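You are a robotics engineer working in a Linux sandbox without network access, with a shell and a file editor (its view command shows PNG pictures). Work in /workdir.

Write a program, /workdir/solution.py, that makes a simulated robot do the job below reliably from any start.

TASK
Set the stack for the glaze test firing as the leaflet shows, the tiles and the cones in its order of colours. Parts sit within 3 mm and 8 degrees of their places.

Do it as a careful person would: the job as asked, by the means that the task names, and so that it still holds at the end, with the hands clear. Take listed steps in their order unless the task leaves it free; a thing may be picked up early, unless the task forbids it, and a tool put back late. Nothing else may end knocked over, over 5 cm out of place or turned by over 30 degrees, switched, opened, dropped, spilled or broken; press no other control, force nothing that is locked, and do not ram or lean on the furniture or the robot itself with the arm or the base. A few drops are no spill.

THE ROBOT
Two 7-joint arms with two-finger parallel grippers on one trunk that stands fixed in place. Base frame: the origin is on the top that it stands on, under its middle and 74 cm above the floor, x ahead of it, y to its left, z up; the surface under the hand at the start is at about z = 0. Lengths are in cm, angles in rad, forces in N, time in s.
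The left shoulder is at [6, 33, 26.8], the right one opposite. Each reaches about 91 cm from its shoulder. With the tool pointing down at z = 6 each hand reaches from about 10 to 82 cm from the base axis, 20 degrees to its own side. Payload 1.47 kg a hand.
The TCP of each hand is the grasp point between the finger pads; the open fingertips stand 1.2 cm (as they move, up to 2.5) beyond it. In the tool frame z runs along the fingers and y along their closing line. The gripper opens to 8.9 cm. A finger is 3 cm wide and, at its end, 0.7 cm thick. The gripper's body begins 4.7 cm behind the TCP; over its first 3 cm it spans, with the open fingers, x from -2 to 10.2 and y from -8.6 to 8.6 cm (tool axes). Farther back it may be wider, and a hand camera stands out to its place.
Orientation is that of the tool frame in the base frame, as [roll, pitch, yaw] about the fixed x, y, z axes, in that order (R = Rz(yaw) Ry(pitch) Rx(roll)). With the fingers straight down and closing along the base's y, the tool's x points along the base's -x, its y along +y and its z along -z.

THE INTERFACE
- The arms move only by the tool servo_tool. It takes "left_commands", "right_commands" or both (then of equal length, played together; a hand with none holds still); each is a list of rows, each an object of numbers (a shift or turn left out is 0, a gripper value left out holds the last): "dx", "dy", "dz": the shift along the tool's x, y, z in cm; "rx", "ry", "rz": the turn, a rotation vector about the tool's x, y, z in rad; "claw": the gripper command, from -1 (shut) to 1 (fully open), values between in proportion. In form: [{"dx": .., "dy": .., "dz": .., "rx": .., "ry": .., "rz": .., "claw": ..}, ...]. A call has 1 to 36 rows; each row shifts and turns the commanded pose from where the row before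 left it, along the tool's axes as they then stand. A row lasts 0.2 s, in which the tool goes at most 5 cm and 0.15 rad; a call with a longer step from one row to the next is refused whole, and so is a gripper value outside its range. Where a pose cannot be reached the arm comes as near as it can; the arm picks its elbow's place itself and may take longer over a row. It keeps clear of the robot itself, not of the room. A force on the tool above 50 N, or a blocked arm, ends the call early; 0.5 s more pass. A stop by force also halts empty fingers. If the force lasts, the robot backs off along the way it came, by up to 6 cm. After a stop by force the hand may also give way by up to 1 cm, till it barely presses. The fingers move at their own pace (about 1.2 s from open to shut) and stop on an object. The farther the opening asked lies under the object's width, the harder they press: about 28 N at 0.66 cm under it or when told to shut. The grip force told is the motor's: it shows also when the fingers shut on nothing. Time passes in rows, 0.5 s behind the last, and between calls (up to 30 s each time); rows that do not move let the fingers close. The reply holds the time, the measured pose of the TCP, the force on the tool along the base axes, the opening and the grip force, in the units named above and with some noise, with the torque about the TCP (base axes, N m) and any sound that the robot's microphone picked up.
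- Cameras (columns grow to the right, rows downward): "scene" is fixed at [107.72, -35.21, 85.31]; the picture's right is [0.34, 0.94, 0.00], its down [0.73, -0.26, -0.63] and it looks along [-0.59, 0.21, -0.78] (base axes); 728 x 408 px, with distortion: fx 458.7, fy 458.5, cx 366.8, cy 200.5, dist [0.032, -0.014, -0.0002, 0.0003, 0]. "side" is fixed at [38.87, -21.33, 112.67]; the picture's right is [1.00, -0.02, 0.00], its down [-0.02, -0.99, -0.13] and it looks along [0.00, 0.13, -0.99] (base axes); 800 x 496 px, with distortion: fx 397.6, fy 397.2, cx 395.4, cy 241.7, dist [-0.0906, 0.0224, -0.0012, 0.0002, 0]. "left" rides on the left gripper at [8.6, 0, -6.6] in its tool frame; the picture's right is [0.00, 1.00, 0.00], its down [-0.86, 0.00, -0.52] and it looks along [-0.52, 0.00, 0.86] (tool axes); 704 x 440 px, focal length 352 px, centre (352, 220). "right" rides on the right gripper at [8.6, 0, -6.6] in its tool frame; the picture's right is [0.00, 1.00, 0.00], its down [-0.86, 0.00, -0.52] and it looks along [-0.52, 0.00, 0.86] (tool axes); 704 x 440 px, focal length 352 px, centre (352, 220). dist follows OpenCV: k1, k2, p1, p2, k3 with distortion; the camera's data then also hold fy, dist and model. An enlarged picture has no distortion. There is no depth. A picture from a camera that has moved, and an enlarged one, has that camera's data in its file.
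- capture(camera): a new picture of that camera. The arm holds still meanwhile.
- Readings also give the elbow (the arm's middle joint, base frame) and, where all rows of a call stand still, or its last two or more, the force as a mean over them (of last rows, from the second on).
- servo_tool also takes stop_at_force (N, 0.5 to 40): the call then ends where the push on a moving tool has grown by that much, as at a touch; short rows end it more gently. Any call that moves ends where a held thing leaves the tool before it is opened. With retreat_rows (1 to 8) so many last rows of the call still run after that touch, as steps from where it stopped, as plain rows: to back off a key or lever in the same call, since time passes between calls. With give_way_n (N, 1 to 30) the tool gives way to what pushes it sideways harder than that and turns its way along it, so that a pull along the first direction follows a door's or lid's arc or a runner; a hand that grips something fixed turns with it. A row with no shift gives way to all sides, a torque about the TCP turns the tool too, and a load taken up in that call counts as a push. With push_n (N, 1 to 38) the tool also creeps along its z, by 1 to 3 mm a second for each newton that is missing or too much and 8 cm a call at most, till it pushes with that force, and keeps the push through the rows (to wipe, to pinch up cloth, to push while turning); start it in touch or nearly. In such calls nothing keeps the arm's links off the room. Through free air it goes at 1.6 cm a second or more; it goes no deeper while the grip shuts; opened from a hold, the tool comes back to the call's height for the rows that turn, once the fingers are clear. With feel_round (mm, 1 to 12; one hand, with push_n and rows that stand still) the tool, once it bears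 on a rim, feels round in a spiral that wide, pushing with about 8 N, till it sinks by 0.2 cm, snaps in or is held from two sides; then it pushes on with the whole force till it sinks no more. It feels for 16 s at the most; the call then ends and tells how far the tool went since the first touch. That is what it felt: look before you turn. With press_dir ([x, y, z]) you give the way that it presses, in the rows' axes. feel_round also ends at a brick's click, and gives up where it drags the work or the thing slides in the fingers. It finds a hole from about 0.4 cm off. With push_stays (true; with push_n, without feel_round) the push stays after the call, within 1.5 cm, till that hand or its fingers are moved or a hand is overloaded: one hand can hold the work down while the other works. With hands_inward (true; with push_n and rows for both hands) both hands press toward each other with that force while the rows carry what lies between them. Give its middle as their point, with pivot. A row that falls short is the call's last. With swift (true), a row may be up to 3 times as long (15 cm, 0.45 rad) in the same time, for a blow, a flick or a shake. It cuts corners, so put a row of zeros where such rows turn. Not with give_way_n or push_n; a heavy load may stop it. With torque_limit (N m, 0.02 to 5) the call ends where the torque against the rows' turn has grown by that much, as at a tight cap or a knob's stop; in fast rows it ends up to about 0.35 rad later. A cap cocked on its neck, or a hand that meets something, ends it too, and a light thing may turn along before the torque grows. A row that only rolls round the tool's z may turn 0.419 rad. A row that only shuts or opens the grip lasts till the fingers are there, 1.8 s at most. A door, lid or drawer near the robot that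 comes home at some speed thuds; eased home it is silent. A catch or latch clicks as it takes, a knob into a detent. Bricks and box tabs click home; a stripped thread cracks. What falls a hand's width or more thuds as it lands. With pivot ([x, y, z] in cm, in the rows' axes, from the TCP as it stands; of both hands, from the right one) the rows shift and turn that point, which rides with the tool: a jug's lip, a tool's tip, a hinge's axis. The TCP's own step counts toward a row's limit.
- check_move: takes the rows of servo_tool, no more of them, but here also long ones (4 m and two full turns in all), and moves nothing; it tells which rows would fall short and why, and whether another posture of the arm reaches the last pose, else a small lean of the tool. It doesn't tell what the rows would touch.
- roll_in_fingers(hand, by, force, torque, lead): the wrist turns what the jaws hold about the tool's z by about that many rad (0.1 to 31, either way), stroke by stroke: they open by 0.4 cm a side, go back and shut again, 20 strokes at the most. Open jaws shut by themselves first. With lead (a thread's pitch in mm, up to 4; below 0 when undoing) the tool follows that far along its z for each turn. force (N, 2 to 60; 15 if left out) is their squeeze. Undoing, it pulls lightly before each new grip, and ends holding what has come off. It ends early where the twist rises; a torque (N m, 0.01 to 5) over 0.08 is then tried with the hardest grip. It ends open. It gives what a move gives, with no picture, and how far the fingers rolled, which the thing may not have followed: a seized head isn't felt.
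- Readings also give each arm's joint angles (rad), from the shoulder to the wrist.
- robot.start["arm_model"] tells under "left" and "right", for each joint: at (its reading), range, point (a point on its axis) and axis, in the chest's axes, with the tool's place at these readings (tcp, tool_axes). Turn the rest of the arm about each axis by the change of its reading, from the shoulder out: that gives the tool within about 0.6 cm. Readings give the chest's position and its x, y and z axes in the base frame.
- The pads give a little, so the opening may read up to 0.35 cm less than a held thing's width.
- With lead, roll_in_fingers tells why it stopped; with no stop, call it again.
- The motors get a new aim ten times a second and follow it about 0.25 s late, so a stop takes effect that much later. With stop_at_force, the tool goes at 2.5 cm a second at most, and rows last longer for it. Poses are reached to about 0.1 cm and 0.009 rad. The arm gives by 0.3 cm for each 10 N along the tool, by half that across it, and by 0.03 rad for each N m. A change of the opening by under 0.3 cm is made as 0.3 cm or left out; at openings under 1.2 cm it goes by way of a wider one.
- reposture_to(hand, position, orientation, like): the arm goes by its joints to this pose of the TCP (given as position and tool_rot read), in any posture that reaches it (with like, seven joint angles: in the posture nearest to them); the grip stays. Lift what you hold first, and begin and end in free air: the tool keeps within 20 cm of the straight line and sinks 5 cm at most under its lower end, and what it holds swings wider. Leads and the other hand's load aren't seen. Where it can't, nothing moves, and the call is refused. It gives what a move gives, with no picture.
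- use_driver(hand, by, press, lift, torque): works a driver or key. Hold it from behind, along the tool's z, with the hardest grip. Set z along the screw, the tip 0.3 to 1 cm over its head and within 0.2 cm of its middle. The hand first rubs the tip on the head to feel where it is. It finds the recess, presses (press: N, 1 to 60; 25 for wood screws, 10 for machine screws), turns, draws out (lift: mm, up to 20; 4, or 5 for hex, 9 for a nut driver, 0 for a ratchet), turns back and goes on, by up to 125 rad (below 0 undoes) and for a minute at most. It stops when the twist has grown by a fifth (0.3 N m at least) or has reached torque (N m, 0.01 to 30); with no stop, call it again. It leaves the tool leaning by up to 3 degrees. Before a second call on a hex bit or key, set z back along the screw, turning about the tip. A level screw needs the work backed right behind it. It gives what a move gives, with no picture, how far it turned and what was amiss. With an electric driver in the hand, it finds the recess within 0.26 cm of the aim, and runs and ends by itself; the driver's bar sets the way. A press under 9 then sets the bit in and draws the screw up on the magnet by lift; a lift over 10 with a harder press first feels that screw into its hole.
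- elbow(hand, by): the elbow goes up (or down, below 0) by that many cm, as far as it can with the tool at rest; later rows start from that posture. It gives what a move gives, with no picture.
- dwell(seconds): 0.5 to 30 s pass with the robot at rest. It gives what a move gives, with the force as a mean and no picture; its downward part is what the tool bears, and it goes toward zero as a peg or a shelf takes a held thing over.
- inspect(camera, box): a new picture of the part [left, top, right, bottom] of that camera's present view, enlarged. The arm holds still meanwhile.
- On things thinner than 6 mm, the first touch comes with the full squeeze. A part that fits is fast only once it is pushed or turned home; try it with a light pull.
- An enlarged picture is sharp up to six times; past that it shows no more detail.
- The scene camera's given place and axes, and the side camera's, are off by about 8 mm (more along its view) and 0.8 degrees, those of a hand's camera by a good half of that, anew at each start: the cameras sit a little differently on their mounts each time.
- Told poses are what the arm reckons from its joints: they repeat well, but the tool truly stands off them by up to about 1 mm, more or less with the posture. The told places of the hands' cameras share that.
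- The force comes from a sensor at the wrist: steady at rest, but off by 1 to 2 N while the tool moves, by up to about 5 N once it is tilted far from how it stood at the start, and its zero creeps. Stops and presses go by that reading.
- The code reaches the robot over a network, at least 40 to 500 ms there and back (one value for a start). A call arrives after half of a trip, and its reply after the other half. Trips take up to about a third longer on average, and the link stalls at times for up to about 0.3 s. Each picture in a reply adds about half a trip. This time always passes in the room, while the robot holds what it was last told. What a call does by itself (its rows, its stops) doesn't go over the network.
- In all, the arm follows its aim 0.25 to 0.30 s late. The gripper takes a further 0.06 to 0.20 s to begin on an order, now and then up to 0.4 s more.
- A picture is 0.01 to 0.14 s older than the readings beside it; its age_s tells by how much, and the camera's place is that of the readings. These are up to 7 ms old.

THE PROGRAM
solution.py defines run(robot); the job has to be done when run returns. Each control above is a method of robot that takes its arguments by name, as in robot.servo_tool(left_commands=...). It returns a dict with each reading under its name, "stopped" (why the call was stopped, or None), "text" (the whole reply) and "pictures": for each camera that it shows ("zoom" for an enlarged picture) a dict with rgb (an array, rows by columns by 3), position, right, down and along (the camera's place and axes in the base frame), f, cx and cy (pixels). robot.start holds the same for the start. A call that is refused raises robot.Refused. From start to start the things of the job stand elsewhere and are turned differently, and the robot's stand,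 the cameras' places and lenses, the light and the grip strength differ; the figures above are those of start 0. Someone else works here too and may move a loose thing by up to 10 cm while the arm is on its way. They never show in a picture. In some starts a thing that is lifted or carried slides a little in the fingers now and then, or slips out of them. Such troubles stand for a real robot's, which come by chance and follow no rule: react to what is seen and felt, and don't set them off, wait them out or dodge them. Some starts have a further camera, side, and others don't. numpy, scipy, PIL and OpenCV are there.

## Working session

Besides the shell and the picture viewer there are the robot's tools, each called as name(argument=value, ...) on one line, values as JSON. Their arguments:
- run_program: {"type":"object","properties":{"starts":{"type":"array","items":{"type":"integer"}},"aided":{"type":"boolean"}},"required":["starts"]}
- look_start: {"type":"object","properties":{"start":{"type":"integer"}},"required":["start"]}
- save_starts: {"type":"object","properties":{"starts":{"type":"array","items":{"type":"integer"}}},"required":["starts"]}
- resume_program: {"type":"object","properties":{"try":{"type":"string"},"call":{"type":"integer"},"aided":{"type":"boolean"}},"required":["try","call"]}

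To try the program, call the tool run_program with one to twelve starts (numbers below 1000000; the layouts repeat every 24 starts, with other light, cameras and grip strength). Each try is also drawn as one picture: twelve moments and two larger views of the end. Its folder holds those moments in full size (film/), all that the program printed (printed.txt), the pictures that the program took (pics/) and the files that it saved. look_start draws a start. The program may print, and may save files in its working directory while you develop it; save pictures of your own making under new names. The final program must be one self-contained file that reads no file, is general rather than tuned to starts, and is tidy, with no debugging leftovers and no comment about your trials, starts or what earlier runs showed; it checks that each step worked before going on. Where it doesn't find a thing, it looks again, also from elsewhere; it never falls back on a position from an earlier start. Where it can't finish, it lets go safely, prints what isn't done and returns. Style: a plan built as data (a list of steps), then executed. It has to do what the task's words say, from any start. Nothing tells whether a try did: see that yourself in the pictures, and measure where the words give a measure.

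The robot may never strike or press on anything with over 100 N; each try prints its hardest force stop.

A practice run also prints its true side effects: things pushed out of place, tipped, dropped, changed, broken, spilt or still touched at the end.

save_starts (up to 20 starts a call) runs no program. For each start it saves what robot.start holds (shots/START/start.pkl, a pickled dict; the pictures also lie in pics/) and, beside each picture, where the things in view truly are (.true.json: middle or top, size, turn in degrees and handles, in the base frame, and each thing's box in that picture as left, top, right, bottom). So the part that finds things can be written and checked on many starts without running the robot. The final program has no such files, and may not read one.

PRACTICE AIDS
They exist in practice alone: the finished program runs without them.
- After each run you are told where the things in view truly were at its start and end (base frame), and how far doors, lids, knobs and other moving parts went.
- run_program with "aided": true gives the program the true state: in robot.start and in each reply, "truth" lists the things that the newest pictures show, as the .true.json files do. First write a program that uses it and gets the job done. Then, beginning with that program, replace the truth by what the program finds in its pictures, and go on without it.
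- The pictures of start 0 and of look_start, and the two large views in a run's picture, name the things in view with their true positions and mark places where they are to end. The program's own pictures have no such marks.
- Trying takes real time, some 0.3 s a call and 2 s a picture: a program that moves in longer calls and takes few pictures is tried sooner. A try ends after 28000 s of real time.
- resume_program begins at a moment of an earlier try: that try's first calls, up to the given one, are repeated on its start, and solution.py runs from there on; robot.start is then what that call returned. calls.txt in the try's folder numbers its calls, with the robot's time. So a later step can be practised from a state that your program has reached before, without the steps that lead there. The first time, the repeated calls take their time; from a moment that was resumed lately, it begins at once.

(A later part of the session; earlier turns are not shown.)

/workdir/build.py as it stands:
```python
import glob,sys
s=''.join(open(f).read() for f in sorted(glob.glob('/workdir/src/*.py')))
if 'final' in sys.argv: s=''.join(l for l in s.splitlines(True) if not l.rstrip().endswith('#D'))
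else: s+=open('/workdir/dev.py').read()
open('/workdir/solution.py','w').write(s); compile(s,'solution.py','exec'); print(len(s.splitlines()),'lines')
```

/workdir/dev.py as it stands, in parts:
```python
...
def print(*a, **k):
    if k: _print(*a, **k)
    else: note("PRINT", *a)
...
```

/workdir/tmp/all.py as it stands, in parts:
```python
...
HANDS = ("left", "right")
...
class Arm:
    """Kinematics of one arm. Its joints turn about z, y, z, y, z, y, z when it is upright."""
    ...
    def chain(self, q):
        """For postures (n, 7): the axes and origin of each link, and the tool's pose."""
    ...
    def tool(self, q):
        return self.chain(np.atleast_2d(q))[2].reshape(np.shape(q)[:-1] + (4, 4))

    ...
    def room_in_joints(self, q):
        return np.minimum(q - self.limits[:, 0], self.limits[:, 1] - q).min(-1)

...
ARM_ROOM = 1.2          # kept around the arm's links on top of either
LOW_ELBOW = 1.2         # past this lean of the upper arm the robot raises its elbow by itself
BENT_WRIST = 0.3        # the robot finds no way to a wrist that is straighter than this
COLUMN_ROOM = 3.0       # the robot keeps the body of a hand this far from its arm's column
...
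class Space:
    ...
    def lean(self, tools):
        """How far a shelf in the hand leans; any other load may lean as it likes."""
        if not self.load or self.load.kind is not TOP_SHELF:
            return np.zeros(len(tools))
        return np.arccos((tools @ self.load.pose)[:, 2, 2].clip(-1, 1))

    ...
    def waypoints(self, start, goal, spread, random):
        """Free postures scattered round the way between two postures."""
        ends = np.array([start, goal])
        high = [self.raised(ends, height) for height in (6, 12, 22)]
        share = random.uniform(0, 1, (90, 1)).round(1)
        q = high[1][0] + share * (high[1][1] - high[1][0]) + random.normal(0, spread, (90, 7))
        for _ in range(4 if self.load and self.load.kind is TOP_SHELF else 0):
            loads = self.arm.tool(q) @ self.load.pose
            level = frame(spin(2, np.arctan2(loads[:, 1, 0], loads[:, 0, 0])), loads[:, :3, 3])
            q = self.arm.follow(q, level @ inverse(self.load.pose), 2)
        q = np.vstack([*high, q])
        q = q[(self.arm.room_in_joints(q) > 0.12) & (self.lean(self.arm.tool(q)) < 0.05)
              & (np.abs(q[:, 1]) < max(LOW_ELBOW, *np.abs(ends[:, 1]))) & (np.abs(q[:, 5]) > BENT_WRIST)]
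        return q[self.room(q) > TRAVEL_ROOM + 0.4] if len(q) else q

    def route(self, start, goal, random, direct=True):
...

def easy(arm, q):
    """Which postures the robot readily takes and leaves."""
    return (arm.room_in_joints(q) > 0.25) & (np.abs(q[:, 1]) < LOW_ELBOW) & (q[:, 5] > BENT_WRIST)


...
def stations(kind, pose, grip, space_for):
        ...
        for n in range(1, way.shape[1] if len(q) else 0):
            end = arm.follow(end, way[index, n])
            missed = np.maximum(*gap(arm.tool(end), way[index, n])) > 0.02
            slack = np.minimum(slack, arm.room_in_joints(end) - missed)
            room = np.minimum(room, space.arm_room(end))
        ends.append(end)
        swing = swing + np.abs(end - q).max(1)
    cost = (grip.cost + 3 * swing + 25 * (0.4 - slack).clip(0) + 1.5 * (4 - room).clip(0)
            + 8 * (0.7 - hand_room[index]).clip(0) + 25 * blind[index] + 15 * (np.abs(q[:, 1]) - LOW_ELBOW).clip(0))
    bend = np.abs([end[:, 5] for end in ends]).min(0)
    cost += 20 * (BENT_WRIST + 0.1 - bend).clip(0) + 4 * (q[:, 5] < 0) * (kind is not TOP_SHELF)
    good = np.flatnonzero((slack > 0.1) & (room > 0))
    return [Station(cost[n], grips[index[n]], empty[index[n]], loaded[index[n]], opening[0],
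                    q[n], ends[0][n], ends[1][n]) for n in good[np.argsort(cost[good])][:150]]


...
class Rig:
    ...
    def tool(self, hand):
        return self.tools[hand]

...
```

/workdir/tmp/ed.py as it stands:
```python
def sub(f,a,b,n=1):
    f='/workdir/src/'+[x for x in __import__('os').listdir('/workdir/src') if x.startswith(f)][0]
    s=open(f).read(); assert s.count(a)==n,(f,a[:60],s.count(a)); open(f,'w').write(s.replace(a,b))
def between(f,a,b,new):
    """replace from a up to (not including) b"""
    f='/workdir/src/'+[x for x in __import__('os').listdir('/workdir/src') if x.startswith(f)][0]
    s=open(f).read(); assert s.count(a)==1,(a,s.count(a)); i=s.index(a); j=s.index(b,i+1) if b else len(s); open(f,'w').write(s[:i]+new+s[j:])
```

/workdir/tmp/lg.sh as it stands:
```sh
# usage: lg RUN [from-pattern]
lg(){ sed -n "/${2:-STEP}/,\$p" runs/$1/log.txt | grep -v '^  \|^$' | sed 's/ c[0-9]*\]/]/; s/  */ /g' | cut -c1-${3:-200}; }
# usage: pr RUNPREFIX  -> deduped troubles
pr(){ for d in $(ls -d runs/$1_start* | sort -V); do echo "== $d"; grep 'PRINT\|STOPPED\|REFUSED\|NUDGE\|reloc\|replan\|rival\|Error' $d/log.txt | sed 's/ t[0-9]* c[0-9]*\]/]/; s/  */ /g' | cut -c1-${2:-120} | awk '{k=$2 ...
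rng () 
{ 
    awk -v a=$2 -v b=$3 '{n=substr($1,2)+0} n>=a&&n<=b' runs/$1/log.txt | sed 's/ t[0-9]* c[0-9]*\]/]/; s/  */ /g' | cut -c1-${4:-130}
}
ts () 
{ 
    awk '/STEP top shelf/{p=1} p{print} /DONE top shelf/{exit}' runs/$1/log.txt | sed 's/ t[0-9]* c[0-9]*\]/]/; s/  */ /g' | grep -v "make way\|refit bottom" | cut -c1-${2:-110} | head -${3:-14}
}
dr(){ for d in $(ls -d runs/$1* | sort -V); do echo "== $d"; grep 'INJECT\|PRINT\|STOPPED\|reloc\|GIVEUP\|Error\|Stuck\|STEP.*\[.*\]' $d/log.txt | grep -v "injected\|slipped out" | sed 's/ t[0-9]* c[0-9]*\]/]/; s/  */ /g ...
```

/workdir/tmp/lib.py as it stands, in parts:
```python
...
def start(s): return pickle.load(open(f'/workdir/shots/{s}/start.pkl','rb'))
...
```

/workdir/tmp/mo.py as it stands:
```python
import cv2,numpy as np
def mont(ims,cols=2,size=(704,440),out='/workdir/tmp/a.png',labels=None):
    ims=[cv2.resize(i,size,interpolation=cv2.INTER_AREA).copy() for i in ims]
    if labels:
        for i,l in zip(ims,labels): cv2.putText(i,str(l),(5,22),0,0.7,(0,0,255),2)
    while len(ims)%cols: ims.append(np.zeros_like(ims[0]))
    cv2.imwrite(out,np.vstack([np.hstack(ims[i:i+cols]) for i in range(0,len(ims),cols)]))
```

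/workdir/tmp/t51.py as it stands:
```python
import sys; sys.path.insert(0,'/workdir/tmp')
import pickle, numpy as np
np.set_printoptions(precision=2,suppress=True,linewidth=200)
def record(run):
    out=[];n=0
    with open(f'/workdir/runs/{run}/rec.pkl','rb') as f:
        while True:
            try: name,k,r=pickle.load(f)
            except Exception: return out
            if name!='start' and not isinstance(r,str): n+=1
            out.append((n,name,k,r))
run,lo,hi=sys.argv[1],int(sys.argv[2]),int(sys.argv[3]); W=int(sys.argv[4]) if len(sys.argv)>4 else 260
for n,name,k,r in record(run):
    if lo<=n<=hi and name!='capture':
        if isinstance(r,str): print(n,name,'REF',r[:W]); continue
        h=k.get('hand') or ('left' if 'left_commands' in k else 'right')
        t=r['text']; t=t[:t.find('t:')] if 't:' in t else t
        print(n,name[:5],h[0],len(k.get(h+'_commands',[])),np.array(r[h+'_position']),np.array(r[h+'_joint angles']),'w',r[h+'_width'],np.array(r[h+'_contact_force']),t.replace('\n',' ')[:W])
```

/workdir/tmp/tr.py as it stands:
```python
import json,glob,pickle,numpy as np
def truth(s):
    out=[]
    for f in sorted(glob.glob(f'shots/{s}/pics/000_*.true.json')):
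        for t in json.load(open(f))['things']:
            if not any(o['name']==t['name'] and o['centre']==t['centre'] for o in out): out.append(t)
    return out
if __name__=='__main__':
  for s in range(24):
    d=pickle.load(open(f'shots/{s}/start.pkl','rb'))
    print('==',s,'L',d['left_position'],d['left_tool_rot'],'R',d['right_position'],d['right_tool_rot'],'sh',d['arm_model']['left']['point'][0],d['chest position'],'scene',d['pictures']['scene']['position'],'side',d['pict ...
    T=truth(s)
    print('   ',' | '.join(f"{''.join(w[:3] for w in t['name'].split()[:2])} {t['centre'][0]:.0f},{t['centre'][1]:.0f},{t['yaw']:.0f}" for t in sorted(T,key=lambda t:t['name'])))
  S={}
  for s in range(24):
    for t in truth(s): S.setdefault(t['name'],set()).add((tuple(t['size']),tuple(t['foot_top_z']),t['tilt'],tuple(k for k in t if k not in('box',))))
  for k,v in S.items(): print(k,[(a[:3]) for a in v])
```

```bash
cd /workdir && . tmp/lg.sh && rng 026_start62 195 215 150; cd tmp; python t51.py 026_start62 205 209 2>&1 | cut -c1-330; python t67.py 2>&1 | tail -32
```

```text
[195] memorise 0.54 101 [-0.01 -0.01 -0.02] [0.001 0. 0. ] ERR[ 0.15 0.1 -0.09] 0.0
[196] put right 1 1 
[198] in hand [0.91, 0.88, 0.87, 0.36, 0.22, 0.12, 0.11] [-0. -0. 0.] [ 0. 0. -0.] ERR[0.14 0.04 0.03] 0.0
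[198] memorise 0.66 101 [-0.09 -0.02 -0.01] [-0.001 0. -0. ] ERR[0.06 0.03 0.03] 0.0
[198] refit bottom shelf 0.9 230 [0.16 0.1 ] ERR[0.07 0.1 0. ] -0.3
[198] hover 0 [0.19 0.11]
[200] in hand [0.89, 0.87, 0.85, 0.27, 0.2, 0.22, 0.15] [ 0. -0. 0.] [ 0. -0. -0.] ERR[ 0.01 0.05 -0.03] 0.0
[200] refit bottom shelf 0.89 369 [-0.01 -0.01] ERR[0.06 0.09 0. ] -0.3
[200] hover 1 [ 0.03 -0.02]
[201] down (0, 0) 0.0 True [-0.4, 0.0, 0.3]
[205] refit bottom shelf 0.88 205 [-0.02 -0.01] ERR[0.04 0.08 0. ] -0.3
[205] refit prop 0.81 125 [0.06 0. ] ERR[ 0.07 0.04 -0.07] 0.0
[205] DONE prop 3 [0.06]
[205] STEP extension right 2 direct
[206] make way left [10.] [24.]
[208] STOPPED reposture_to stopped (left hand): the arm was blocked (forearm on something outside); the commanded pose is now the measured one
[208] PRINT extension 1: the left arm was stopped: stopped (left hand): the arm was blocked (forearm on something outside); the commanded pose is now 
[208] STEP extension right 2 direct
[209] make way left [12.] [26.]
[213] track extension 0.8 0.89 100 [0.16 0.06] ERR[-0.01 0.06 0. ] 0.0
[215] track extension 0.76 0.78 100 [ 0. -0.] ERR[-0.01 0.06 0. ] 0.0
206 servo r 1 [ 53.64 -17.09  16.05] [-0.9   0.97  1.58  1.94 -1.    1.38  0.77] w 4.36 [-0.1  0.1  0. ] 
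207 repos l 0 [58.84 24.63 25.12] [ 1.1   0.16 -1.    1.91  0.19  1.   -1.11] w 4.36 [-0.5  0.5  0.1] 
208 repos l 0 [62.68 26.34 48.09] [ 0.74 -0.28 -0.41  2.08 -1.53  0.71 -0.04] w 4.36 [-0.7  0.6 -0.3] 
209 servo r 1 [ 53.64 -17.09  16.05] [-0.9   0.97  1.58  1.94 -1.    1.38  0.77] w 4.36 [-0.2  0.2 -0.1] 
022 30 11 r   [ 0.6 -1.1 -0.7  1.6 -0.4  2.  -1. ] [-0.5  0.4 -0.1  0.   0.3 -0.1 -0.4]
022 38 404 r   [ 0.6 -0.  -0.3  1.8 -0.4  1.3  0.2] [-0.4 -0.   0.4  0.   0.  -0.  -0. ]
022 41 86 l   [-0.3 -0.   0.6  2.3  0.   0.9  2. ] [ 0.3  0.  -0.3 -0.  -0.   0.   0. ]
025 48 23 r   [ 1.8 -1.1 -0.6  1.7  0.2  2.3  2.1] [-0.4  0.2 -0.  -0.   0.1  0.1 -0.4]
025 49 111 l L [ 0.4  0.   0.5  2.2 -0.   0.9 -0.7] [ 0.3  0.  -0.3 -0.   0.   0.  -0. ]
025 54 12 r   [ 1.   0.6 -0.3  0.2  0.3  2.6  2. ] [-0.  -0.2  0.3  0.4 -0.2 -0.2  0. ]
025 59 11 r   [ 1.8 -1.1 -0.6  1.5 -0.5  2.5 -2.6] [-0.4  0.3 -0.1  0.   0.1 -0.2 -0.4]
026 63 70 l L [ 0.2  0.   0.5  2.2 -0.   0.9  0.8] [ 0.3 -0.  -0.3  0.   0.  -0.  -0. ]
026 64 88 l   [ 0.8  0.6 -0.1  0.2 -0.9  2.3 -0.9] [ 0.1 -0.2 -0.3  0.4  0.2 -0.1  0.1]
026 64 415 l   [-0.3 -0.   0.7  2.1  0.5  2.5  0.7] [ 0.4  0.  -0.4 -0.  -0.  -0.   0. ]
026 69 433 l L [ 0.6  0.   0.3  2.  -0.   1.2  0.8] [ 0.4  0.  -0.4 -0.   0.   0.  -0. ]
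----
ez 0..30               n=    0 refused=  0 >.2:  0 >.3:  0 >.5:  0 >1.5:0
ez 30..33              n=    3 refused=  0 >.2:  0 >.3:  0 >.5:  0 >1.5:0
ez 33..36              n=   10 refused=  0 >.2:  0 >.3:  0 >.5:  0 >1.5:0
ez 36..38              n=   32 refused=  0 >.2:  0 >.3:  0 >.5:  0 >1.5:0
ez 38..40              n=  125 refused=  5 >.2:  0 >.3:  0 >.5:  0 >1.5:0
ez 40..42              n=  350 refused=  5 >.2:  1 >.3:  1 >.5:  0 >1.5:0
ez 42..44              n=  784 refused=  3 >.2:  4 >.3:  3 >.5:  3 >1.5:0
ez 44..46              n=  761 refused= 11 >.2: 15 >.3: 11 >.5:  8 >1.5:2
ez 46..48              n=  526 refused=  3 >.2:  3 >.3:  3 >.5:  1 >1.5:0
ez 48..50              n=  350 refused=  5 >.2:  2 >.3:  1 >.5:  0 >1.5:0
ez 50..80              n=   75 refused=  0 >.2:  1 >.3:  0 >.5:  0 >1.5:0
ez-wz -40..-15         n=  325 refused=  5 >.2: 25 >.3: 18 >.5: 11 >1.5:2
ez-wz -15..-10         n=  255 refused=  0 >.2:  1 >.3:  1 >.5:  1 >1.5:0
ez-wz -10..-5          n=  416 refused=  2 >.2:  0 >.3:  0 >.5:  0 >1.5:0
ez-wz -5..0            n=  541 refused=  0 >.2:  0 >.3:  0 >.5:  0 >1.5:0
ez-wz 0..5             n=  844 refused=  8 >.2:  0 >.3:  0 >.5:  0 >1.5:0
ez-wz 5..10            n=  486 refused= 14 >.2:  0 >.3:  0 >.5:  0 >1.5:0
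ez-wz 10..15           n=  113 refused=  2 >.2:  0 >.3:  0 >.5:  0 >1.5:0
ez-wz 15..20           n=   31 refused=  1 >.2:  0 >.3:  0 >.5:  0 >1.5:0
ez-wz 20..40           n=    5 refused=  0 >.2:  0 >.3:  0 >.5:  0 >1.5:0
```

```bash
cd /workdir/tmp && cat t66.py | head -40; python - <<'E'
from lib import *
import pickle
rows=pickle.load(open('rep.pkl','rb'))
for r in rows:
    if r[0].startswith('026_start62') and 203<=r[1]<=212: print(r[0],r[1],r[2],'q0',np.round(r[3],2),'like',np.round(r[4],2),'got',None if r[5] is None else np.round(r[5],2),r[6],r[7])
print()
# all flips
n=0
for r in rows:
    if r[3][5]*r[4][5]<0:
        d=None if r[5] is None else np.abs(r[5]-r[4]).max().round(2)
        print(r[0],r[1],r[2][0],'L' if r[7] else ' ','q0',np.round(r[3],1),'like',np.round(r[4],1),d,(r[6] or '')[:30]); n+=1
        if n>70: break
E
```

```text
from lib import *
rows=[]
for d in sorted(glob.glob('/workdir/runs/02[56]_start*')+glob.glob('/workdir/runs/019_start*')+glob.glob('/workdir/runs/022_start*')+glob.glob('/workdir/runs/018_start*')):
    run=d.split('/')[-1]; last={}; 
    for n,name,k,r in record(run):
        if name=='reposture_to':
            h=k['hand']; like=np.array(k['like']); q0=np.array(last[h])
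            if isinstance(r,str): rows.append((run,n,h,q0,like,None,0,last[h+'w']))
            else: rows.append((run,n,h,q0,like,np.array(r[h+'_joint angles']),r['stopped'],last[h+'w']))
        if not isinstance(r,str):
            for h in HANDS:
                if h+'_joint angles' in r: last[h]=r[h+'_joint angles']; last[h+'w']=r[h+'_finger_force']>5
pickle.dump(rows,open('rep.pkl','wb'))
print(len(rows),sum(r[5] is None for r in rows))
ok=[r for r in rows if r[5] is not None]
dev=np.array([np.abs(r[5]-r[4]).max() for r in ok])
print(np.histogram(dev,[0,.05,.1,.2,.3,.5,1,2,9])[0])
for r,dv in zip(ok,dev):
    if dv>.5: print(r[0][:3],r[0][9:],r[1],r[2][0],'L' if r[7] else ' ',r[3].round(1),r[4].round(1),r[5].round(1),(r[6] or '')[20:50])
026_start62 207 left q0 [ 1.2   0.73 -1.61  1.57  0.63  1.67 -0.95] like [ 1.16  0.18 -1.07  1.91  0.22  1.   -1.14] got [ 1.1   0.16 -1.    1.91  0.19  1.   -1.12] None False
026_start62 208 left q0 [ 1.1   0.16 -1.    1.91  0.19  1.   -1.12] like [-0.09 -0.05  0.66  2.34  0.78 -0.84 -2.51] got [ 0.74 -0.28 -0.41  2.08 -1.53  0.71 -0.04] stopped (left hand): the arm was blocked (forearm on something outside); the commanded pose is now the measured one False
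026_start62 210 left q0 [ 0.74 -0.28 -0.41  2.08 -1.53  0.71 -0.04] like [ 0.22 -0.38  0.53  2.47 -1.2   1.24  0.19] got [ 0.22 -0.38  0.53  2.47 -1.2   1.24  0.18] None False
026_start62 211 left q0 [ 0.22 -0.38  0.53  2.47 -1.2   1.24  0.18] like [-0.64 -0.91  0.36  2.36  0.39  1.97  0.33] got [-0.64 -0.92  0.36  2.36  0.39  1.97  0.33] None False
026_start62 212 right q0 [-0.9   0.97  1.58  1.94 -1.    1.38  0.77] like [ 0.29  1.02  0.98  1.15 -0.81  1.35  1.97] got [ 0.3   1.02  0.97  1.14 -0.81  1.35  1.96] None False

018_start14 296 l   q0 [ 0.2  0.2  0.2  1.8 -0.1  0.5 -0.3] like [ 0.8  0.8 -0.6  1.9 -0.4 -0.2 -0.7] 0.04 
018_start14 320 l   q0 [ 0.2 -0.3  0.2  2.6 -0.8 -0.3 -0.9] like [-0.  -0.9  0.1  2.6  0.   1.6 -1. ] 0.0 
019_start23 331 l   q0 [ 0.6 -0.5  0.7  2.9 -0.5  0.8  0.9] like [-0.5  0.2  1.5  2.5  0.5 -0.5  1. ] 0.02 
019_start23 353 l   q0 [ 1.5  0.6 -0.3  1.8  1.5 -1.2  0.8] like [ 0.4  0.4  0.4  1.4  0.4  0.6 -1.2] 0.01 
022_start25 217 l   q0 [-0.2  0.1  1.1  2.1  1.2  0.9 -0.9] like [ 1.5 -0.4 -0.6  2.5  2.5 -0.9 -2.2] 0.02 
022_start25 267 l   q0 [ 2.  -0.7 -1.9  1.9  2.4 -1.1 -0.9] like [ 1.1  0.4 -2.4  2.1  1.8  0.3  1.1] 0.07 
022_start28 338 r   q0 [ 1.2  0.3 -0.6  1.7  0.8  1.  -0.4] like [ 1.4 -0.4 -0.7  2.   1.9 -0.3 -1. ] 0.06 
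022_start28 358 r   q0 [ 1.8 -0.7 -0.8  2.4  2.7 -1.1 -0.3] like [ 1.7 -0.7 -1.   2.1  0.5  0.7 -0.1] 0.04 
022_start28 531 r   q0 [ 1.7 -0.9 -0.6  2.4  1.   0.4  0.5] like [ 2.3 -0.9 -0.5  2.7  2.  -0.8  1.2] 0.08 
022_start28 543 r   q0 [ 2.5 -0.7 -0.8  2.4  2.5 -1.1  1.3] like [ 2.1 -1.  -0.7  2.4  0.9  0.8  0.2] 0.1 
022_start28 554 r   q0 [ 1.2 -0.6 -0.2  2.6  0.7  0.7  0.1] like [ 2.4 -0.9 -0.7  2.4  2.4 -1.   1.3] 0.06 
022_start28 565 r   q0 [ 2.3 -0.8 -0.7  2.5  2.6 -1.3  1.5] like [ 2.1 -0.8 -0.9  2.3  0.4  0.7  0.4] 0.06 
022_start38 300 l   q0 [-0.  -0.2  0.3  2.3 -0.2  1.   0.6] like [ 0.8  0.8 -0.6  1.9 -0.4 -0.2 -0.7] 0.07 
022_start38 321 l   q0 [ 1.6  0.6 -1.   2.5  0.5 -1.  -1.8] like [ 1.6  0.4 -1.3  2.   0.6  0.8  0.2] 0.04 
022_start41 529 r   q0 [ 1.2 -1.1 -0.2  2.8 -1.6  0.6  1.1] like [ 1.  -0.4  0.1  2.6 -2.8 -1.   0.9] 0.02 
022_start41 542 r   q0 [ 0.4 -0.3  0.3  2.6 -2.6 -0.6  1.5] like [ 1.2 -0.2 -0.6  2.2 -2.1  1.1  1.4] 0.06 
022_start41 554 r   q0 [ 0.9 -0.8  0.3  2.7 -0.8  0.5  0.3] like [ 1.2 -0.6 -0.2  2.7 -2.3 -0.6 -1.4] 0.02 
022_start41 566 r   q0 [ 1.3 -0.4 -0.1  2.7 -2.7 -0.9 -2.1] like [ 1.2 -0.5 -0.4  2.7 -1.4  0.3 -2.3] 0.04 
025_start49 18 r   q0 [ 0.5  0.1  0.1  0.9 -2.1 -0.6  2.8] like [ 0.8  0.2  0.2  0.3 -1.5  1.4  2.5] 0.02 
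025_start49 261 r   q0 [ 0.8 -0.6 -0.7  0.9 -1.3 -0.4  0.5] like [ 1.6 -0.7 -0.5  1.5 -1.2  0.5  0.6] 0.08 
025_start52 400 r   q0 [ 0.9 -0.8 -0.5  2.5  0.8  0.6 -0.1] like [ 1.  -0.9 -0.7  2.4  1.9 -0.5 -1.1] 0.01 
025_start52 420 r   q0 [ 1.8 -0.7 -0.8  2.4  2.7 -1.1 -0.3] like [ 1.3 -0.7 -1.6  2.1  0.9  0.6 -0. ] 0.01 
026_start62 208 l   q0 [ 1.1  0.2 -1.   1.9  0.2  1.  -1.1] like [-0.1 -0.   0.7  2.3  0.8 -0.8 -2.5] 2.48 stopped (left hand): the arm w
026_start62 278 l   q0 [ 0.3  0.2 -0.2  1.8 -0.2  0.4 -0.6] like [ 0.9  0.8 -0.6  1.9 -0.4 -0.2 -0.7] 0.01 
026_start62 299 l   q0 [ 0.1 -0.2  0.3  2.2 -0.8 -0.6 -1.2] like [-0.  -1.1  0.3  2.7  0.1  1.4 -2.3] 0.01 
```

```bash
cd /workdir/tmp && python - <<'E'
from lib import *
import pickle
rows=pickle.load(open('rep.pkl','rb'))
arms={h:Arm(start(0),h) for h in HANDS}
for r in rows:
    if r[5] is None: continue
    d=np.abs(r[5]-r[4]).max()
    if d>.3 and abs(r[4][1])>.7 or r[6]:
        a=arms[r[2]]; o=a.chain(np.array([r[4],r[5]])*a.sign)[1]
        print(r[0][:3],r[0][9:],r[1],r[2][0],'q2',r[4][1].round(2),'dev',d.round(2),'elbow',o[0,3].round(),o[1,3].round(),'wrist',o[0,4].round(),(r[6] or '')[20:70])
E
grep -l "blocked" /workdir/runs/0*/log.txt | tr '\n' ' '
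```

```text
018 17 6 r q2 -1.07 dev 0.56 elbow [ -5. -54.  45.] [-11. -43.  49.] wrist [ 17. -46.  71.] 
018 17 298 r q2 0.9 dev 0.31 elbow [ 24. -14.  41.] [ 24. -14.  41.] wrist [45.  8. 58.] 
018 23 75 r q2 1.1 dev 1.09 elbow [ 19. -56.  41.] [ 18. -44.  52.] wrist [ 51. -54.  54.] 
018 23 79 r q2 0.96 dev 0.33 elbow [ 25. -43.  47.] [ 18. -45.  51.] wrist [ 33. -23.  75.] 
018 23 192 r q2 1.06 dev 0.52 elbow [ 17. -54.  45.] [  7. -50.  51.] wrist [ 35. -47.  74.] 
019 18 131 r q2 1.01 dev 0.08 elbow [ 32. -33.  41.] [ 31. -32.  42.] wrist [52. -4. 39.] : the held thing left the tool; the commanded pose
019 19 28 r q2 -1.08 dev 0.99 elbow [ -1. -56.  45.] [-10. -39.  51.] wrist [ 10. -51.  78.] 
019 20 11 r q2 1.03 dev 0.73 elbow [ 29. -33.  46.] [ 20. -21.  50.] wrist [  9. -48.  71.] 
019 23 21 r q2 -1.1 dev 0.59 elbow [  7. -57.  45.] [ -6. -52.  47.] wrist [ 14. -38.  73.] 
019 3 11 r q2 -0.97 dev 0.32 elbow [  1. -55.  46.] [  0. -51.  50.] wrist [ 21. -72.  69.] 
022 26 155 r q2 0.96 dev 0.06 elbow [  0. -56.  44.] [  1. -56.  45.] wrist [ 35. -53.  40.] : the held thing left the tool; the commanded pose
022 26 300 l q2 -1.08 dev 0.58 elbow [26. 50. 41.] [20. 54. 43.] wrist [41. 18. 38.]  the held thing left the tool; the commanded pose 
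022 28 389 r q2 0.86 dev 0.25 elbow [ 8. -8. 44.] [ 10. -13.  48.] wrist [35.  5. 26.] : the held thing left the tool; the commanded pose
022 28 413 l q2 0.64 dev 1.39 elbow [19. 50. 48.] [17. 33. 55.] wrist [44. 60. 24.]  the held thing left the tool; the commanded pose 
022 29 247 l q2 -0.9 dev 0.72 elbow [ 7. 57. 44.] [24. 51. 42.] wrist [40. 69. 38.]  the held thing left the tool; the commanded pose 
022 30 7 r q2 -1.02 dev 0.43 elbow [-11. -48.  46.] [-13. -39.  49.] wrist [ 14. -45.  71.] 
022 30 11 r q2 -1.08 dev 0.47 elbow [-12. -49.  44.] [-10. -39.  51.] wrist [  7. -65.  69.] 
022 31 13 l q2 -1.01 dev 0.62 elbow [27. 23. 45.] [14. 25. 54.] wrist [41. 41. 73.] 
025 48 23 r q2 -1.11 dev 0.39 elbow [ 13. -56.  44.] [  5. -53.  49.] wrist [ 31. -41.  70.] 
025 49 13 r q2 -1.12 dev 3.63 elbow [-15. -21.  44.] [ -8. -37.  53.] wrist [  6. -33.  70.] 
025 49 249 r q2 -1.08 dev 3.0 elbow [-17. -38.  45.] [ -2. -29.  55.] wrist [  0. -34.  76.] 
025 51 192 l q2 1.09 dev 0.06 elbow [ 5. 59. 41.] [ 7. 59. 42.] wrist [38. 48. 39.]  the held thing left the tool; the commanded pose 
025 57 24 l q2 1.2 dev 0.57 elbow [31. 26. 41.] [22. 34. 52.] wrist [34.  4. 68.] 
025 58 475 r q2 -1.18 dev 0.07 elbow [ 29. -47.  39.] [ 28. -47.  40.] wrist [ 48. -19.  46.] : the held thing left the tool; the commanded pose
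025 59 11 r q2 -1.14 dev 0.44 elbow [ 14. -57.  43.] [  5. -53.  49.] wrist [ 33. -49.  72.] 
026 62 208 l q2 -0.05 dev 2.48 elbow [ 9. 30. 56.] [ 5. 37. 56.] wrist [35. 14. 39.]  the arm was blocked (forearm on something outside
026 67 43 l q2 1.15 dev 0.57 elbow [28. 22. 43.] [25. 33. 50.] wrist [28.  7. 75.] 
026 71 37 r q2 -1.04 dev 1.14 elbow [  1. -55.  46.] [  5. -52.  50.] wrist [ -5. -76.  74.] 
/workdir/runs/008_start21/log.txt /workdir/runs/015_start5/log.txt /workdir/runs/026_start62/log.txt 
```

```bash
cd /workdir/tmp && python - <<'E'
from ed import *
sub('50','''LOW_ELBOW = 1.2         # past this lean of the upper arm the robot raises its elbow by itself
''','')
sub('50','''        q = np.vstack([*high, q])
        q = q[(self.arm.room_in_joints(q) > 0.12) & (self.lean(self.arm.tool(q)) < 0.05)
              & (np.abs(q[:, 1]) < max(LOW_ELBOW, *np.abs(ends[:, 1]))) & (np.abs(q[:, 5]) > BENT_WRIST)]
''','''        q = np.vstack([*high, q])
        q = q[(self.arm.room_in_joints(q) > 0.12) & (self.lean(self.arm.tool(q)) < 0.05)
              & (sag(self.arm, q) < max(0, *sag(self.arm, ends)))
              & (np.outer(q[:, 5], np.sign(ends[:, 5])).max(1) > BENT_WRIST)]
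''')
sub('50','''def easy(arm, q):
    """Which postures the robot readily takes and leaves."""
    return (arm.room_in_joints(q) > 0.25) & (np.abs(q[:, 1]) < LOW_ELBOW) & (q[:, 5] > BENT_WRIST)
''','''def sag(arm, q):
    """How far the upper arm leans past the point at which the robot raises its elbow by itself."""
    elbow, wrist = arm.chain(q)[1][:, 3:5, 2].T
    return np.abs(q[:, 1]) - np.where(wrist > elbow + 12, 0.9, 1.2)


def easy(arm, q):
    """Which postures the robot readily takes and leaves."""
    return (arm.room_in_joints(q) > 0.25) & (sag(arm, q) < 0) & (q[:, 5] > BENT_WRIST)
''')
sub('55','15 * (np.abs(q[:, 1]) - LOW_ELBOW).clip(0))','15 * sag(arm, q).clip(0))')
E
cd /workdir; grep -n LOW_ELBOW src/*.py dev.py; python build.py; . tmp/lg.sh; for s in 69 61 63 66; do echo "=== $s"; grep -n 'PRINT\|STOPPED\|REFUSED\|NUDGE\|reloc\|replan' runs/026_start$s/log.txt | cut -c1-150; done
```

```text
2724 lines
=== 69
57:[49 t112 c46] REFUSED reposture_to it found no way there; nothing moved
174:[159 t296 c71]   replan 6.081969058842463 0.0 0.7060432730322574
198:[188 t344 c77] STOPPED servo_tool stopped in row 10 (left hand): the held thing left the tool; the commanded pose is now the measured one
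199:[188 t344 c77] PRINT prop 3: the left hand was stopped: stopped in row 10 (left hand): the held thing left the tool; the commanded pose is now the
200:[190 t347 c77] PRINT The prop has slipped out of the fingers.
207:[197 t355 c79] relocated prop [-0.6  0.4 -6.4] 1.0 ERR[-0.06 -0.05 -0.08] 0.0
274:[269 t507 c119] REFUSED reposture_to it found no way there; nothing moved
293:[291 t554 c134] PRINT top shelf: no clear way for the right arm.
316:[359 t732 c188] NUDGE top shelf 2.17 right 4
428:[477 t938 c218] NUDGE plaque 0.42 right 4
458:[518 t1027 c231] NUDGE cup 0.18 right 1
470:[542 t1073 c236] PRINT The stack is set as the leaflet shows it.
=== 61
291:[304 t613 c128] NUDGE top shelf 0.5 right 3
421:[445 t878 c167] NUDGE cup 0.19 right 1
430:[458 t901 c167] PRINT The stack is set as the leaflet shows it.
=== 63
156:[137 t286 c68]   replan 7.668643737421723 0.0 0.7060387157671268
330:[367 t742 c128] PRINT yellow cone: the yellow cone does not go down.
471:[502 t983 c166] NUDGE plaque 0.16 right 4
500:[543 t1073 c176] PRINT The stack is set as the leaflet shows it.
=== 66
147:[132 t303 c71] NUDGE setter 0.17 right 3
269:[270 t597 c114] NUDGE prop 2 0.19 right 1
278:[285 t627 c118] NUDGE prop 3 0.25 right 1
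420:[452 t990 c181] REFUSED reposture_to it found no way there; nothing moved
470:[513 t1109 c199] NUDGE cup 0.24 left 1
478:[526 t1137 c200] PRINT The stack is set as the leaflet shows it.
```

```bash
cd /workdir; . tmp/lg.sh; ts 026_start69 140 50; echo; ts 026_start66 140 40
```

```text
[289] STEP top shelf right 12 direct
[291] PRINT top shelf: no clear way for the right arm.
[291] STEP top shelf right 13 direct
[296] track top shelf 0.84 0.83 345 [0.2 0.04] ERR[ 0.24 -0.02 -0.05] 0.1
[298] track top shelf 0.78 0.75 314 [-0.01 -0.1 ] ERR[ 0.23 -0.12 -0.05] 0.0
[301] gripped 3.12 27.5 [-0.04 0.04 0.05] [-1.7, 0.3, 3.4]
[303] handover [ 48.569 -21.465 31.6 ]
[315] both 0.88 [0.4, 0.1, -0.1]
[317] handover [ 53.268 -24.03 22.591]
[326] both 0.91 [-0.7, -0.4, -0.3]
[328] put right 4 1 
[331] hover 0 [-0.08 0.09]
[345] round 3 [('bot', 0.9, 680), ('top', 0.54, 517)] ERR[-0.04 -0.01 0. ] 0.0 ERR[-0.17 0.67 -0.01] 0.0
[345] hover 1 [-0.11 0.11]
[346] hover 2 [-0.08 0.02]
[347] down (0, 0) -0.02 True [-1.8, -0.6, 1.3]
[359] round 3 [('bot', 0.89, 365), ('top', 0.98, 447)] ERR[ 0. -0.05 0. ] -0.0 ERR[ 0.01 -0.07 -0.05] 0.1
[359] DONE top shelf [2.17]

[300] STEP top shelf right 16 direct
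[304] track top shelf 0.5 0.76 136 [-0.07 0.11] ERR[-0.05 0.06 -0.05] -0.5
[307] track top shelf 0.31 0.8 120 [-0.01 -0.01] ERR[-0.06 0.05 -0.05] -0.5
[309] gripped 3.32 27.7 [-0.07 -0. 0.02] [-0.5, -2.5, 6.0]
[311] handover [53.622 24.421 31.519]
[319] both 0.92 [-1.3, 3.9, 3.3]
[321] put left 10 1 
[323] hover 0 [0.02 0.06]
[330] round 3 [('bot', 0.84, 525), ('top', 0.87, 407)] ERR[0. 0.08 0. ] 0.4 ERR[ 0.01 -0.03 -0.01] 0.2
[331] hover 1 [-0.12 0.14]
[332] hover 2 [-0.02 -0.05]
[333] down (0, 0) 0.02 False [-3.1, 4.5, 5.7]
[343] round 3 [('bot', 0.85, 730), ('top', 0.94, 484)] ERR[0.06 0.1 0. ] 0.3 ERR[-0. 0.07 -0.05] 0.2
[343] DONE top shelf [0.14]
```

```bash
cd /workdir; cat src/45_fit.py
```

```text
# ------------------------------------------------------------ finding and measuring things

def edges_in_view(view, kind, pose, screens, outline_only=False):
    """The edge points of a thing that a view shows: their numbers, their places, their
    outward normals in the picture, and the share of the outline that they make up."""
    edges, eye = kind.edges, view.eye
    local = (inverse(pose) @ eye)[:3, 3]
    facing = (edges.faces[..., :3] @ local + edges.faces[..., 3] > 0).sum(1)
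    if outline_only:
        index = np.flatnonzero((facing == 1) & (edges.colours != ""))
        index = index[::len(index) // 90 + 1]
    else:
        sharp = np.sum(edges.faces[:, 0, :3] * edges.faces[:, 1, :3], axis=1) < 0.6
        index = np.flatnonzero((facing == 1) | (facing == 2) & sharp)
    whole = len(index)
    for solid in kind.solids:
        index = index[~solid.hides(local, edges.points[index], -0.02)]
    index = index[view.sees(apply(pose, edges.points[index]), screens)]
    across = np.cross(edges.points[index] - local, edges.lines[index])
    across *= np.sign(np.sum(across * (local - edges.middles[index]), axis=1))[:, None]
    normals = across @ pose[:3, :3].T @ eye[:3, :2]
    normals /= length(normals)[:, None] + 1e-9
    colours = np.where(facing[index] == 1, edges.colours[index], "")
    return index, apply(pose, edges.points[index]), normals, colours, len(index) / max(whole, 1)


def match(kind, pose, shifts, views, screens, slack):
    """How well the colours in the views agree with the pose after each shift; 1 at best."""
    total, weight = np.zeros(len(shifts)), 0.15
    for view in views:
        index, points, normals, colours, share = edges_in_view(view, kind, pose, screens, True)
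        if len(index) < 6:
            continue
        inward = apply(pose, kind.edges.middles[index]) - points
        pixels, depth = view.project(points + shifts[:, None])
        outer = pixels + normals * np.maximum(2.5, slack * view.focal[0] / depth.clip(2))[..., None]
        depths = np.minimum(np.where(index % 2, 1.5, 4) * slack / length(inward), 0.5)
        inner = view.project(points + inward * depths[:, None] + shifts[:, None])[0]
        agreement = np.zeros(depth.shape)
        for colour in set(colours):
            own = colours == colour
            agreement[:, own] = view.chance(colour, inner[:, own]) - view.chance(colour, outer[:, own])
        total += share * agreement.mean(1)
        weight += share
    return total / weight


def trace(view, pixels, normals, colours, reach):
    """How far along each normal the nearest strong edge lies (pixels), and how clear it is."""
    step = max(0.5, reach / 10)
    offsets = np.arange(-int(reach / step) - 5, int(reach / step) + 6) * step
    line = pixels[:, None] + offsets[:, None] * normals[:, None]
    aside = normals[:, None, ::-1] * (-1.3, 1.3)
    rgb = pick(view.rgb, np.stack([line - aside, line, line + aside])).mean(0)
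    contrast = rgb @ np.array([(0.33, 0.34, 0.33), (1.2, -1.2, 0), (0, 1, -1)]).T
    slope = length(gaussian_filter1d(contrast, max(1.0, 0.9 / step), axis=1, order=1)) / step
    merit = np.sqrt(slope) * np.exp(-(offsets / reach) ** 2 / 2)
    for colour in set(colours) - {""}:
        own = colours == colour
        chance = view.chance(colour, line[own])
        merit[own] *= 0.4 + (np.roll(chance, 5, axis=1) - np.roll(chance, -5, axis=1)).clip(0)
    peak = (slope > np.roll(slope, 1, axis=1)) & (slope >= np.roll(slope, -1, axis=1))
    merit *= peak & (np.abs(offsets) <= reach)
    best, rows = merit.argmax(1).clip(1, len(offsets) - 2), np.arange(len(pixels))
    before, top, after = (slope[rows, best + k] for k in (-1, 0, 1))
    finer = (after - before) / (2 * (2 * top - before - after).clip(1e-6))
    clear = ((top * max(1, step) - 1.2) / 3).clip(0, 1) * (merit[rows, best] > 0)
    return offsets[best] + step * finer.clip(-0.5, 0.5), clear


def freedom(spreads, about=np.eye(4)):
    """The twists by which a pose may be off, from six spreads along and about some axes."""
    axes, point = about[:3, :3], about[:3, 3]
    return np.block([[axes, np.cross(point, axes.T).T], [np.zeros((3, 3)), axes]]) * spreads


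def stands_round(thing):
    """Whether a turn about the upright leaves a thing the same."""
    return not thing.kind.turns and abs(thing.pose[2, 2]) > 0.9


def on_table(thing, shift, turn):
    """The freedom of a thing that lies on something level."""
    spreads = (shift, shift, 0, 0, 0, 0 if stands_round(thing) else turn)
    return freedom(spreads, inverse(thing.pose) @ at(*thing.middle))


def fit(things, views, others, freedoms, reaches=(0.6, 0.3, 0.15)):
    """Moves the things, views and cameras in freedoms until the edges meet those seen.

    Returns for each thing the share of its visible edge points that were met, and their count.
    """
    slots = {block: slice(6 * n, 6 * n + 6) for n, block in enumerate(freedoms)}
    state, support = np.zeros(6 * len(slots)), {}
    for reach in reaches:
        rows, misses, weights, scales, owners = [np.zeros((0, len(state)))], [[]], [[]], [[]], []
        for thing in things:
            rest = [other for other in dict.fromkeys([*things, *others]) if other is not thing]
            alike = [other for other in rest if (thing.kind, other.kind) == (TOP_SHELF, BOTTOM_SHELF)]
            screens = Screens(solids_of(rest), backdrops=solids_of(alike))
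            for view in views:
                index, points, normals, colours, _ = edges_in_view(view, thing.kind, thing.pose, screens)
                if len(index) < 3:
                    continue
                pixels, depth = view.project(points)
                size = depth / view.focal[0]
                miss, clear = trace(view, pixels, normals, colours, max(2.5, reach / np.median(size)))
                local = apply(inverse(view.eye), points)
                pull = np.c_[normals, -np.sum(normals * local[:, :2], axis=1) / depth]
                own = pull @ view.eye[:3, :3].T @ thing.pose[:3, :3]
                by_view = -np.c_[pull, np.cross(local, pull)]
                row = np.zeros((len(index), len(state)))
                for block, slope in ((thing, np.c_[own, np.cross(thing.kind.edges.points[index], own)]),
                                     (view, by_view), (view.camera, by_view)):
                    if block in slots:
                        row[:, slots[block]] = slope @ freedoms[block]
                rows.append(row)
                misses.append(miss * size)
                weights.append(clear * np.where((colours == "") & (reach > 0.35), 0.2, 1))
                scales.append(np.hypot(0.025, 0.6 * size))
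                owners += [thing] * len(index)
        rows, misses, weights, scales = map(np.concatenate, (rows, misses, weights, scales))
        step = np.zeros(len(state))
        for blur in reach * np.array([1, 0.5, 0.25, 0.1, 0.1]):
            trust = weights / (1 + (misses - rows @ step) ** 2 / (scales ** 2 + blur ** 2)) ** 2
            weighted = rows.T * trust / (2 * scales) ** 2
            step = np.linalg.solve(weighted @ rows + np.eye(len(state)), weighted @ misses - state)
        state += step
        for block, slot in slots.items():
            block.pose = block.pose @ twist(freedoms[block] @ step[slot])
        met = weights * np.exp(-((misses - rows @ step) / scales) ** 2 / 4)
        for thing in things:
            own = np.array([owner is thing for owner in owners], bool)
            support[thing] = Support(met[own].sum() / (own.sum() + 3), own.sum())
    return support


Support = namedtuple("Support", "share count")


def as_seen(thing, view, others):
    """A thing's kind with only the edge points that a view shows clearly, each just where it shows."""
    index, points, normals, colours, _ = edges_in_view(view, thing.kind, thing.pose, Screens(solids_of(others)))
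    if len(index) < 10:
        return thing.kind
    pixels, depth = view.project(points)
    size = depth / view.focal[0]
    miss, clear = trace(view, pixels, normals, colours, max(2.5, 0.2 / np.median(size)))
    points = points + (normals * (miss * size)[:, None]) @ view.eye[:3, :2].T
    kind = copy.copy(thing.kind)
    edges = Edges(*(column[index] for column in kind.edges))._replace(points=apply(inverse(thing.pose), points))
    kind.edges, kind.solids = Edges(*(column[clear > 0.4] for column in edges)), []
    return kind


def grid(step, count):
    """Level shifts on a square grid."""
    steps = np.arange(-count, count + 1) * step
    return box(steps, steps, (0,))


def search(kind, pose, views, others, spread, turns):
    """The best match for the pose, after level shifts up to spread and those turns about
    the upright through its middle, as (score, thing)."""
    screens = Screens(solids_of(others))
    thing = Thing(kind, pose)
    views = [view for view in views if view.frames(apply(pose, kind.corners)).any()]
    for step in spread / 5 / 3 ** np.arange(2 + (spread > 6)):
        shifts, pivot = grid(step, 5), at(*thing.middle)
        poses = [pivot @ at(yaw=turn) @ inverse(pivot) @ thing.pose for turn in turns]
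        scores = np.array([match(kind, p, shifts, views, screens, 0.7 * step) for p in poses])
        turn, shift = np.unravel_index(scores.argmax(), scores.shape)
        thing.pose = at(*shifts[shift]) @ poses[turn]
        turns = np.arange(-2, 3) * (turns[1] - turns[0]) / 2.5 if len(turns) > 1 else [0]
    return scores.max(), thing


def all_turns(kind, pose):
    """Turns about the upright that cover every look of a thing that lies like this."""
    count = kind.turns if pose[2, 2] > 0.9 else 1
    return np.arange(0, 2 * np.pi / count - 0.01, np.pi / 15) if count else [0.0]


def settle(thing, views, others):
    """Fits a thing's edges, also with the turns that its colours do not tell apart."""
    turns = np.arange(4) * np.pi / 6 if thing.kind.turns == 3 else (0,)
    if thing.kind is PLAQUE or thing.pose[2, 2] < 0.9:
        turns = (0, np.pi)
    pivot = at(*apply(thing.pose, thing.kind.patches[0][1]).mean(0))
    results, others = [], [other for other in others if other is not thing]
    reaches = [reach for reach in (2, 1.2, 0.6, 0.3, 0.15, 0.15) if reach < max(1, thing.kind.radius / 10)]
    for turn in turns:
        trial = Thing(thing.kind, pivot @ at(yaw=turn) @ inverse(pivot) @ thing.pose)
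        support = fit([trial], views, others, {trial: on_table(trial, 2, 0.5)}, reaches)[trial]
        results.append((support, trial.pose))
    support, thing.pose = max(results, key=lambda result: result[0].share)
    return support


def chart(colour, views, area):
    """How much the views agree that each point of a grid has that colour."""
    votes, seen = np.zeros(area.shape[:2]), np.full(area.shape[:2], 0.3)
    coarse = area[1::3, 1::3]
    for view in views:
        sees = np.uint8(view.sees(coarse.reshape(-1, 3)).reshape(coarse.shape[:2]))
        sees = cv2.resize(sees, area.shape[1::-1], interpolation=cv2.INTER_NEAREST)
        votes += sees * view.chance(colour, view.project(area)[0])
        seen += sees
    return votes / seen


def spots(kind, stand, turns, views, area):
    """The places in an area (a grid of points) where a thing's colours gather, best first."""
    steps = np.array([area[1, 0] - area[0, 0], area[0, 1] - area[0, 0]])[:, :2]
    half = int((length(apply(stand, kind.corners)[:, :2]).max() + 2.5) / length(steps[0]))
    cells = np.moveaxis(np.mgrid[-half:half + 1, -half:half + 1], 0, -1) @ steps
    fields, charts = np.zeros((len(turns), *area.shape[:2])), {}
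    for colour, corners in kind.patches:
        corners = apply(stand, corners)
        key = colour, corners[:, 2].mean().round(1)
        if key not in charts:
            charts[key] = chart(colour, views, area + (0, 0, key[1]))
        for field, turn in zip(fields, turns):
            sides = ConvexHull(apply(at(yaw=turn), corners)[:, :2]).equations
            outside = (cells @ sides[:, :2].T + sides[:, 2]).max(-1)
            inner, outer = outside < 0.2, (outside > 0.5) & (outside < 2.5)
            stencil = inner / inner.sum() - outer / outer.sum()
            field += cv2.filter2D(charts[key], -1, stencil, borderType=cv2.BORDER_CONSTANT)
    field = fields.max(0) / len(kind.patches)
    peaks = (field > 0.12) & (field == cv2.dilate(field, np.ones((7, 7))))
    return area[peaks][np.argsort(-field[peaks])]


def overlaps(thing, solids):
    """Whether the core of a thing lies in any of the solids."""
    core = apply(thing.pose, (thing.kind.corners + thing.kind.middle) / 2)
    return nearest(solids, np.vstack([core, thing.middle]), 1).min() < -0.1


def find(kind, stands, views, others, area, count=1, turns=None):
    """The best matches in the area for things of a kind that lie in one of these ways."""
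    matches = []
    larger = solids_of(other for other in others if other.kind.radius >= kind.radius)
    for stand in stands:
        angles = turns or all_turns(kind, stand)
        places = spots(kind, stand, angles, views, area)
        off_the_robot = nearest(views[0].screens.solids, places + (0, 0, 0.5), 2) > 0.8
        poses = [at(*place) @ stand for place in places[off_the_robot]]
        poses = [pose for pose in poses if not overlaps(Thing(kind, pose), larger)]
        matches += [search(kind, pose, views, others, max(1.5, 0.3 * kind.radius), angles)
                    for pose in poses[:count + 3]]
    found = []
    for score, thing in sorted(matches, key=lambda pair: -pair[0])[:count + 3]:
        if score > 0.25:
            support = settle(thing, views, others)
            if support.share > 0.3 and not overlaps(thing, solids_of(others)):
                found.append((score + support.share, thing))
    best = []
    note("   ", kind.name, [(*t.pose[:2, 3].round(), round(s, 2)) for s, t in found])  #D
    for score, thing in sorted(found, key=lambda pair: -pair[0]):
        if len(best) < count and not overlaps(thing, solids_of(best)):
            thing.score = score  #D
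            best.append(thing)
    return best
```

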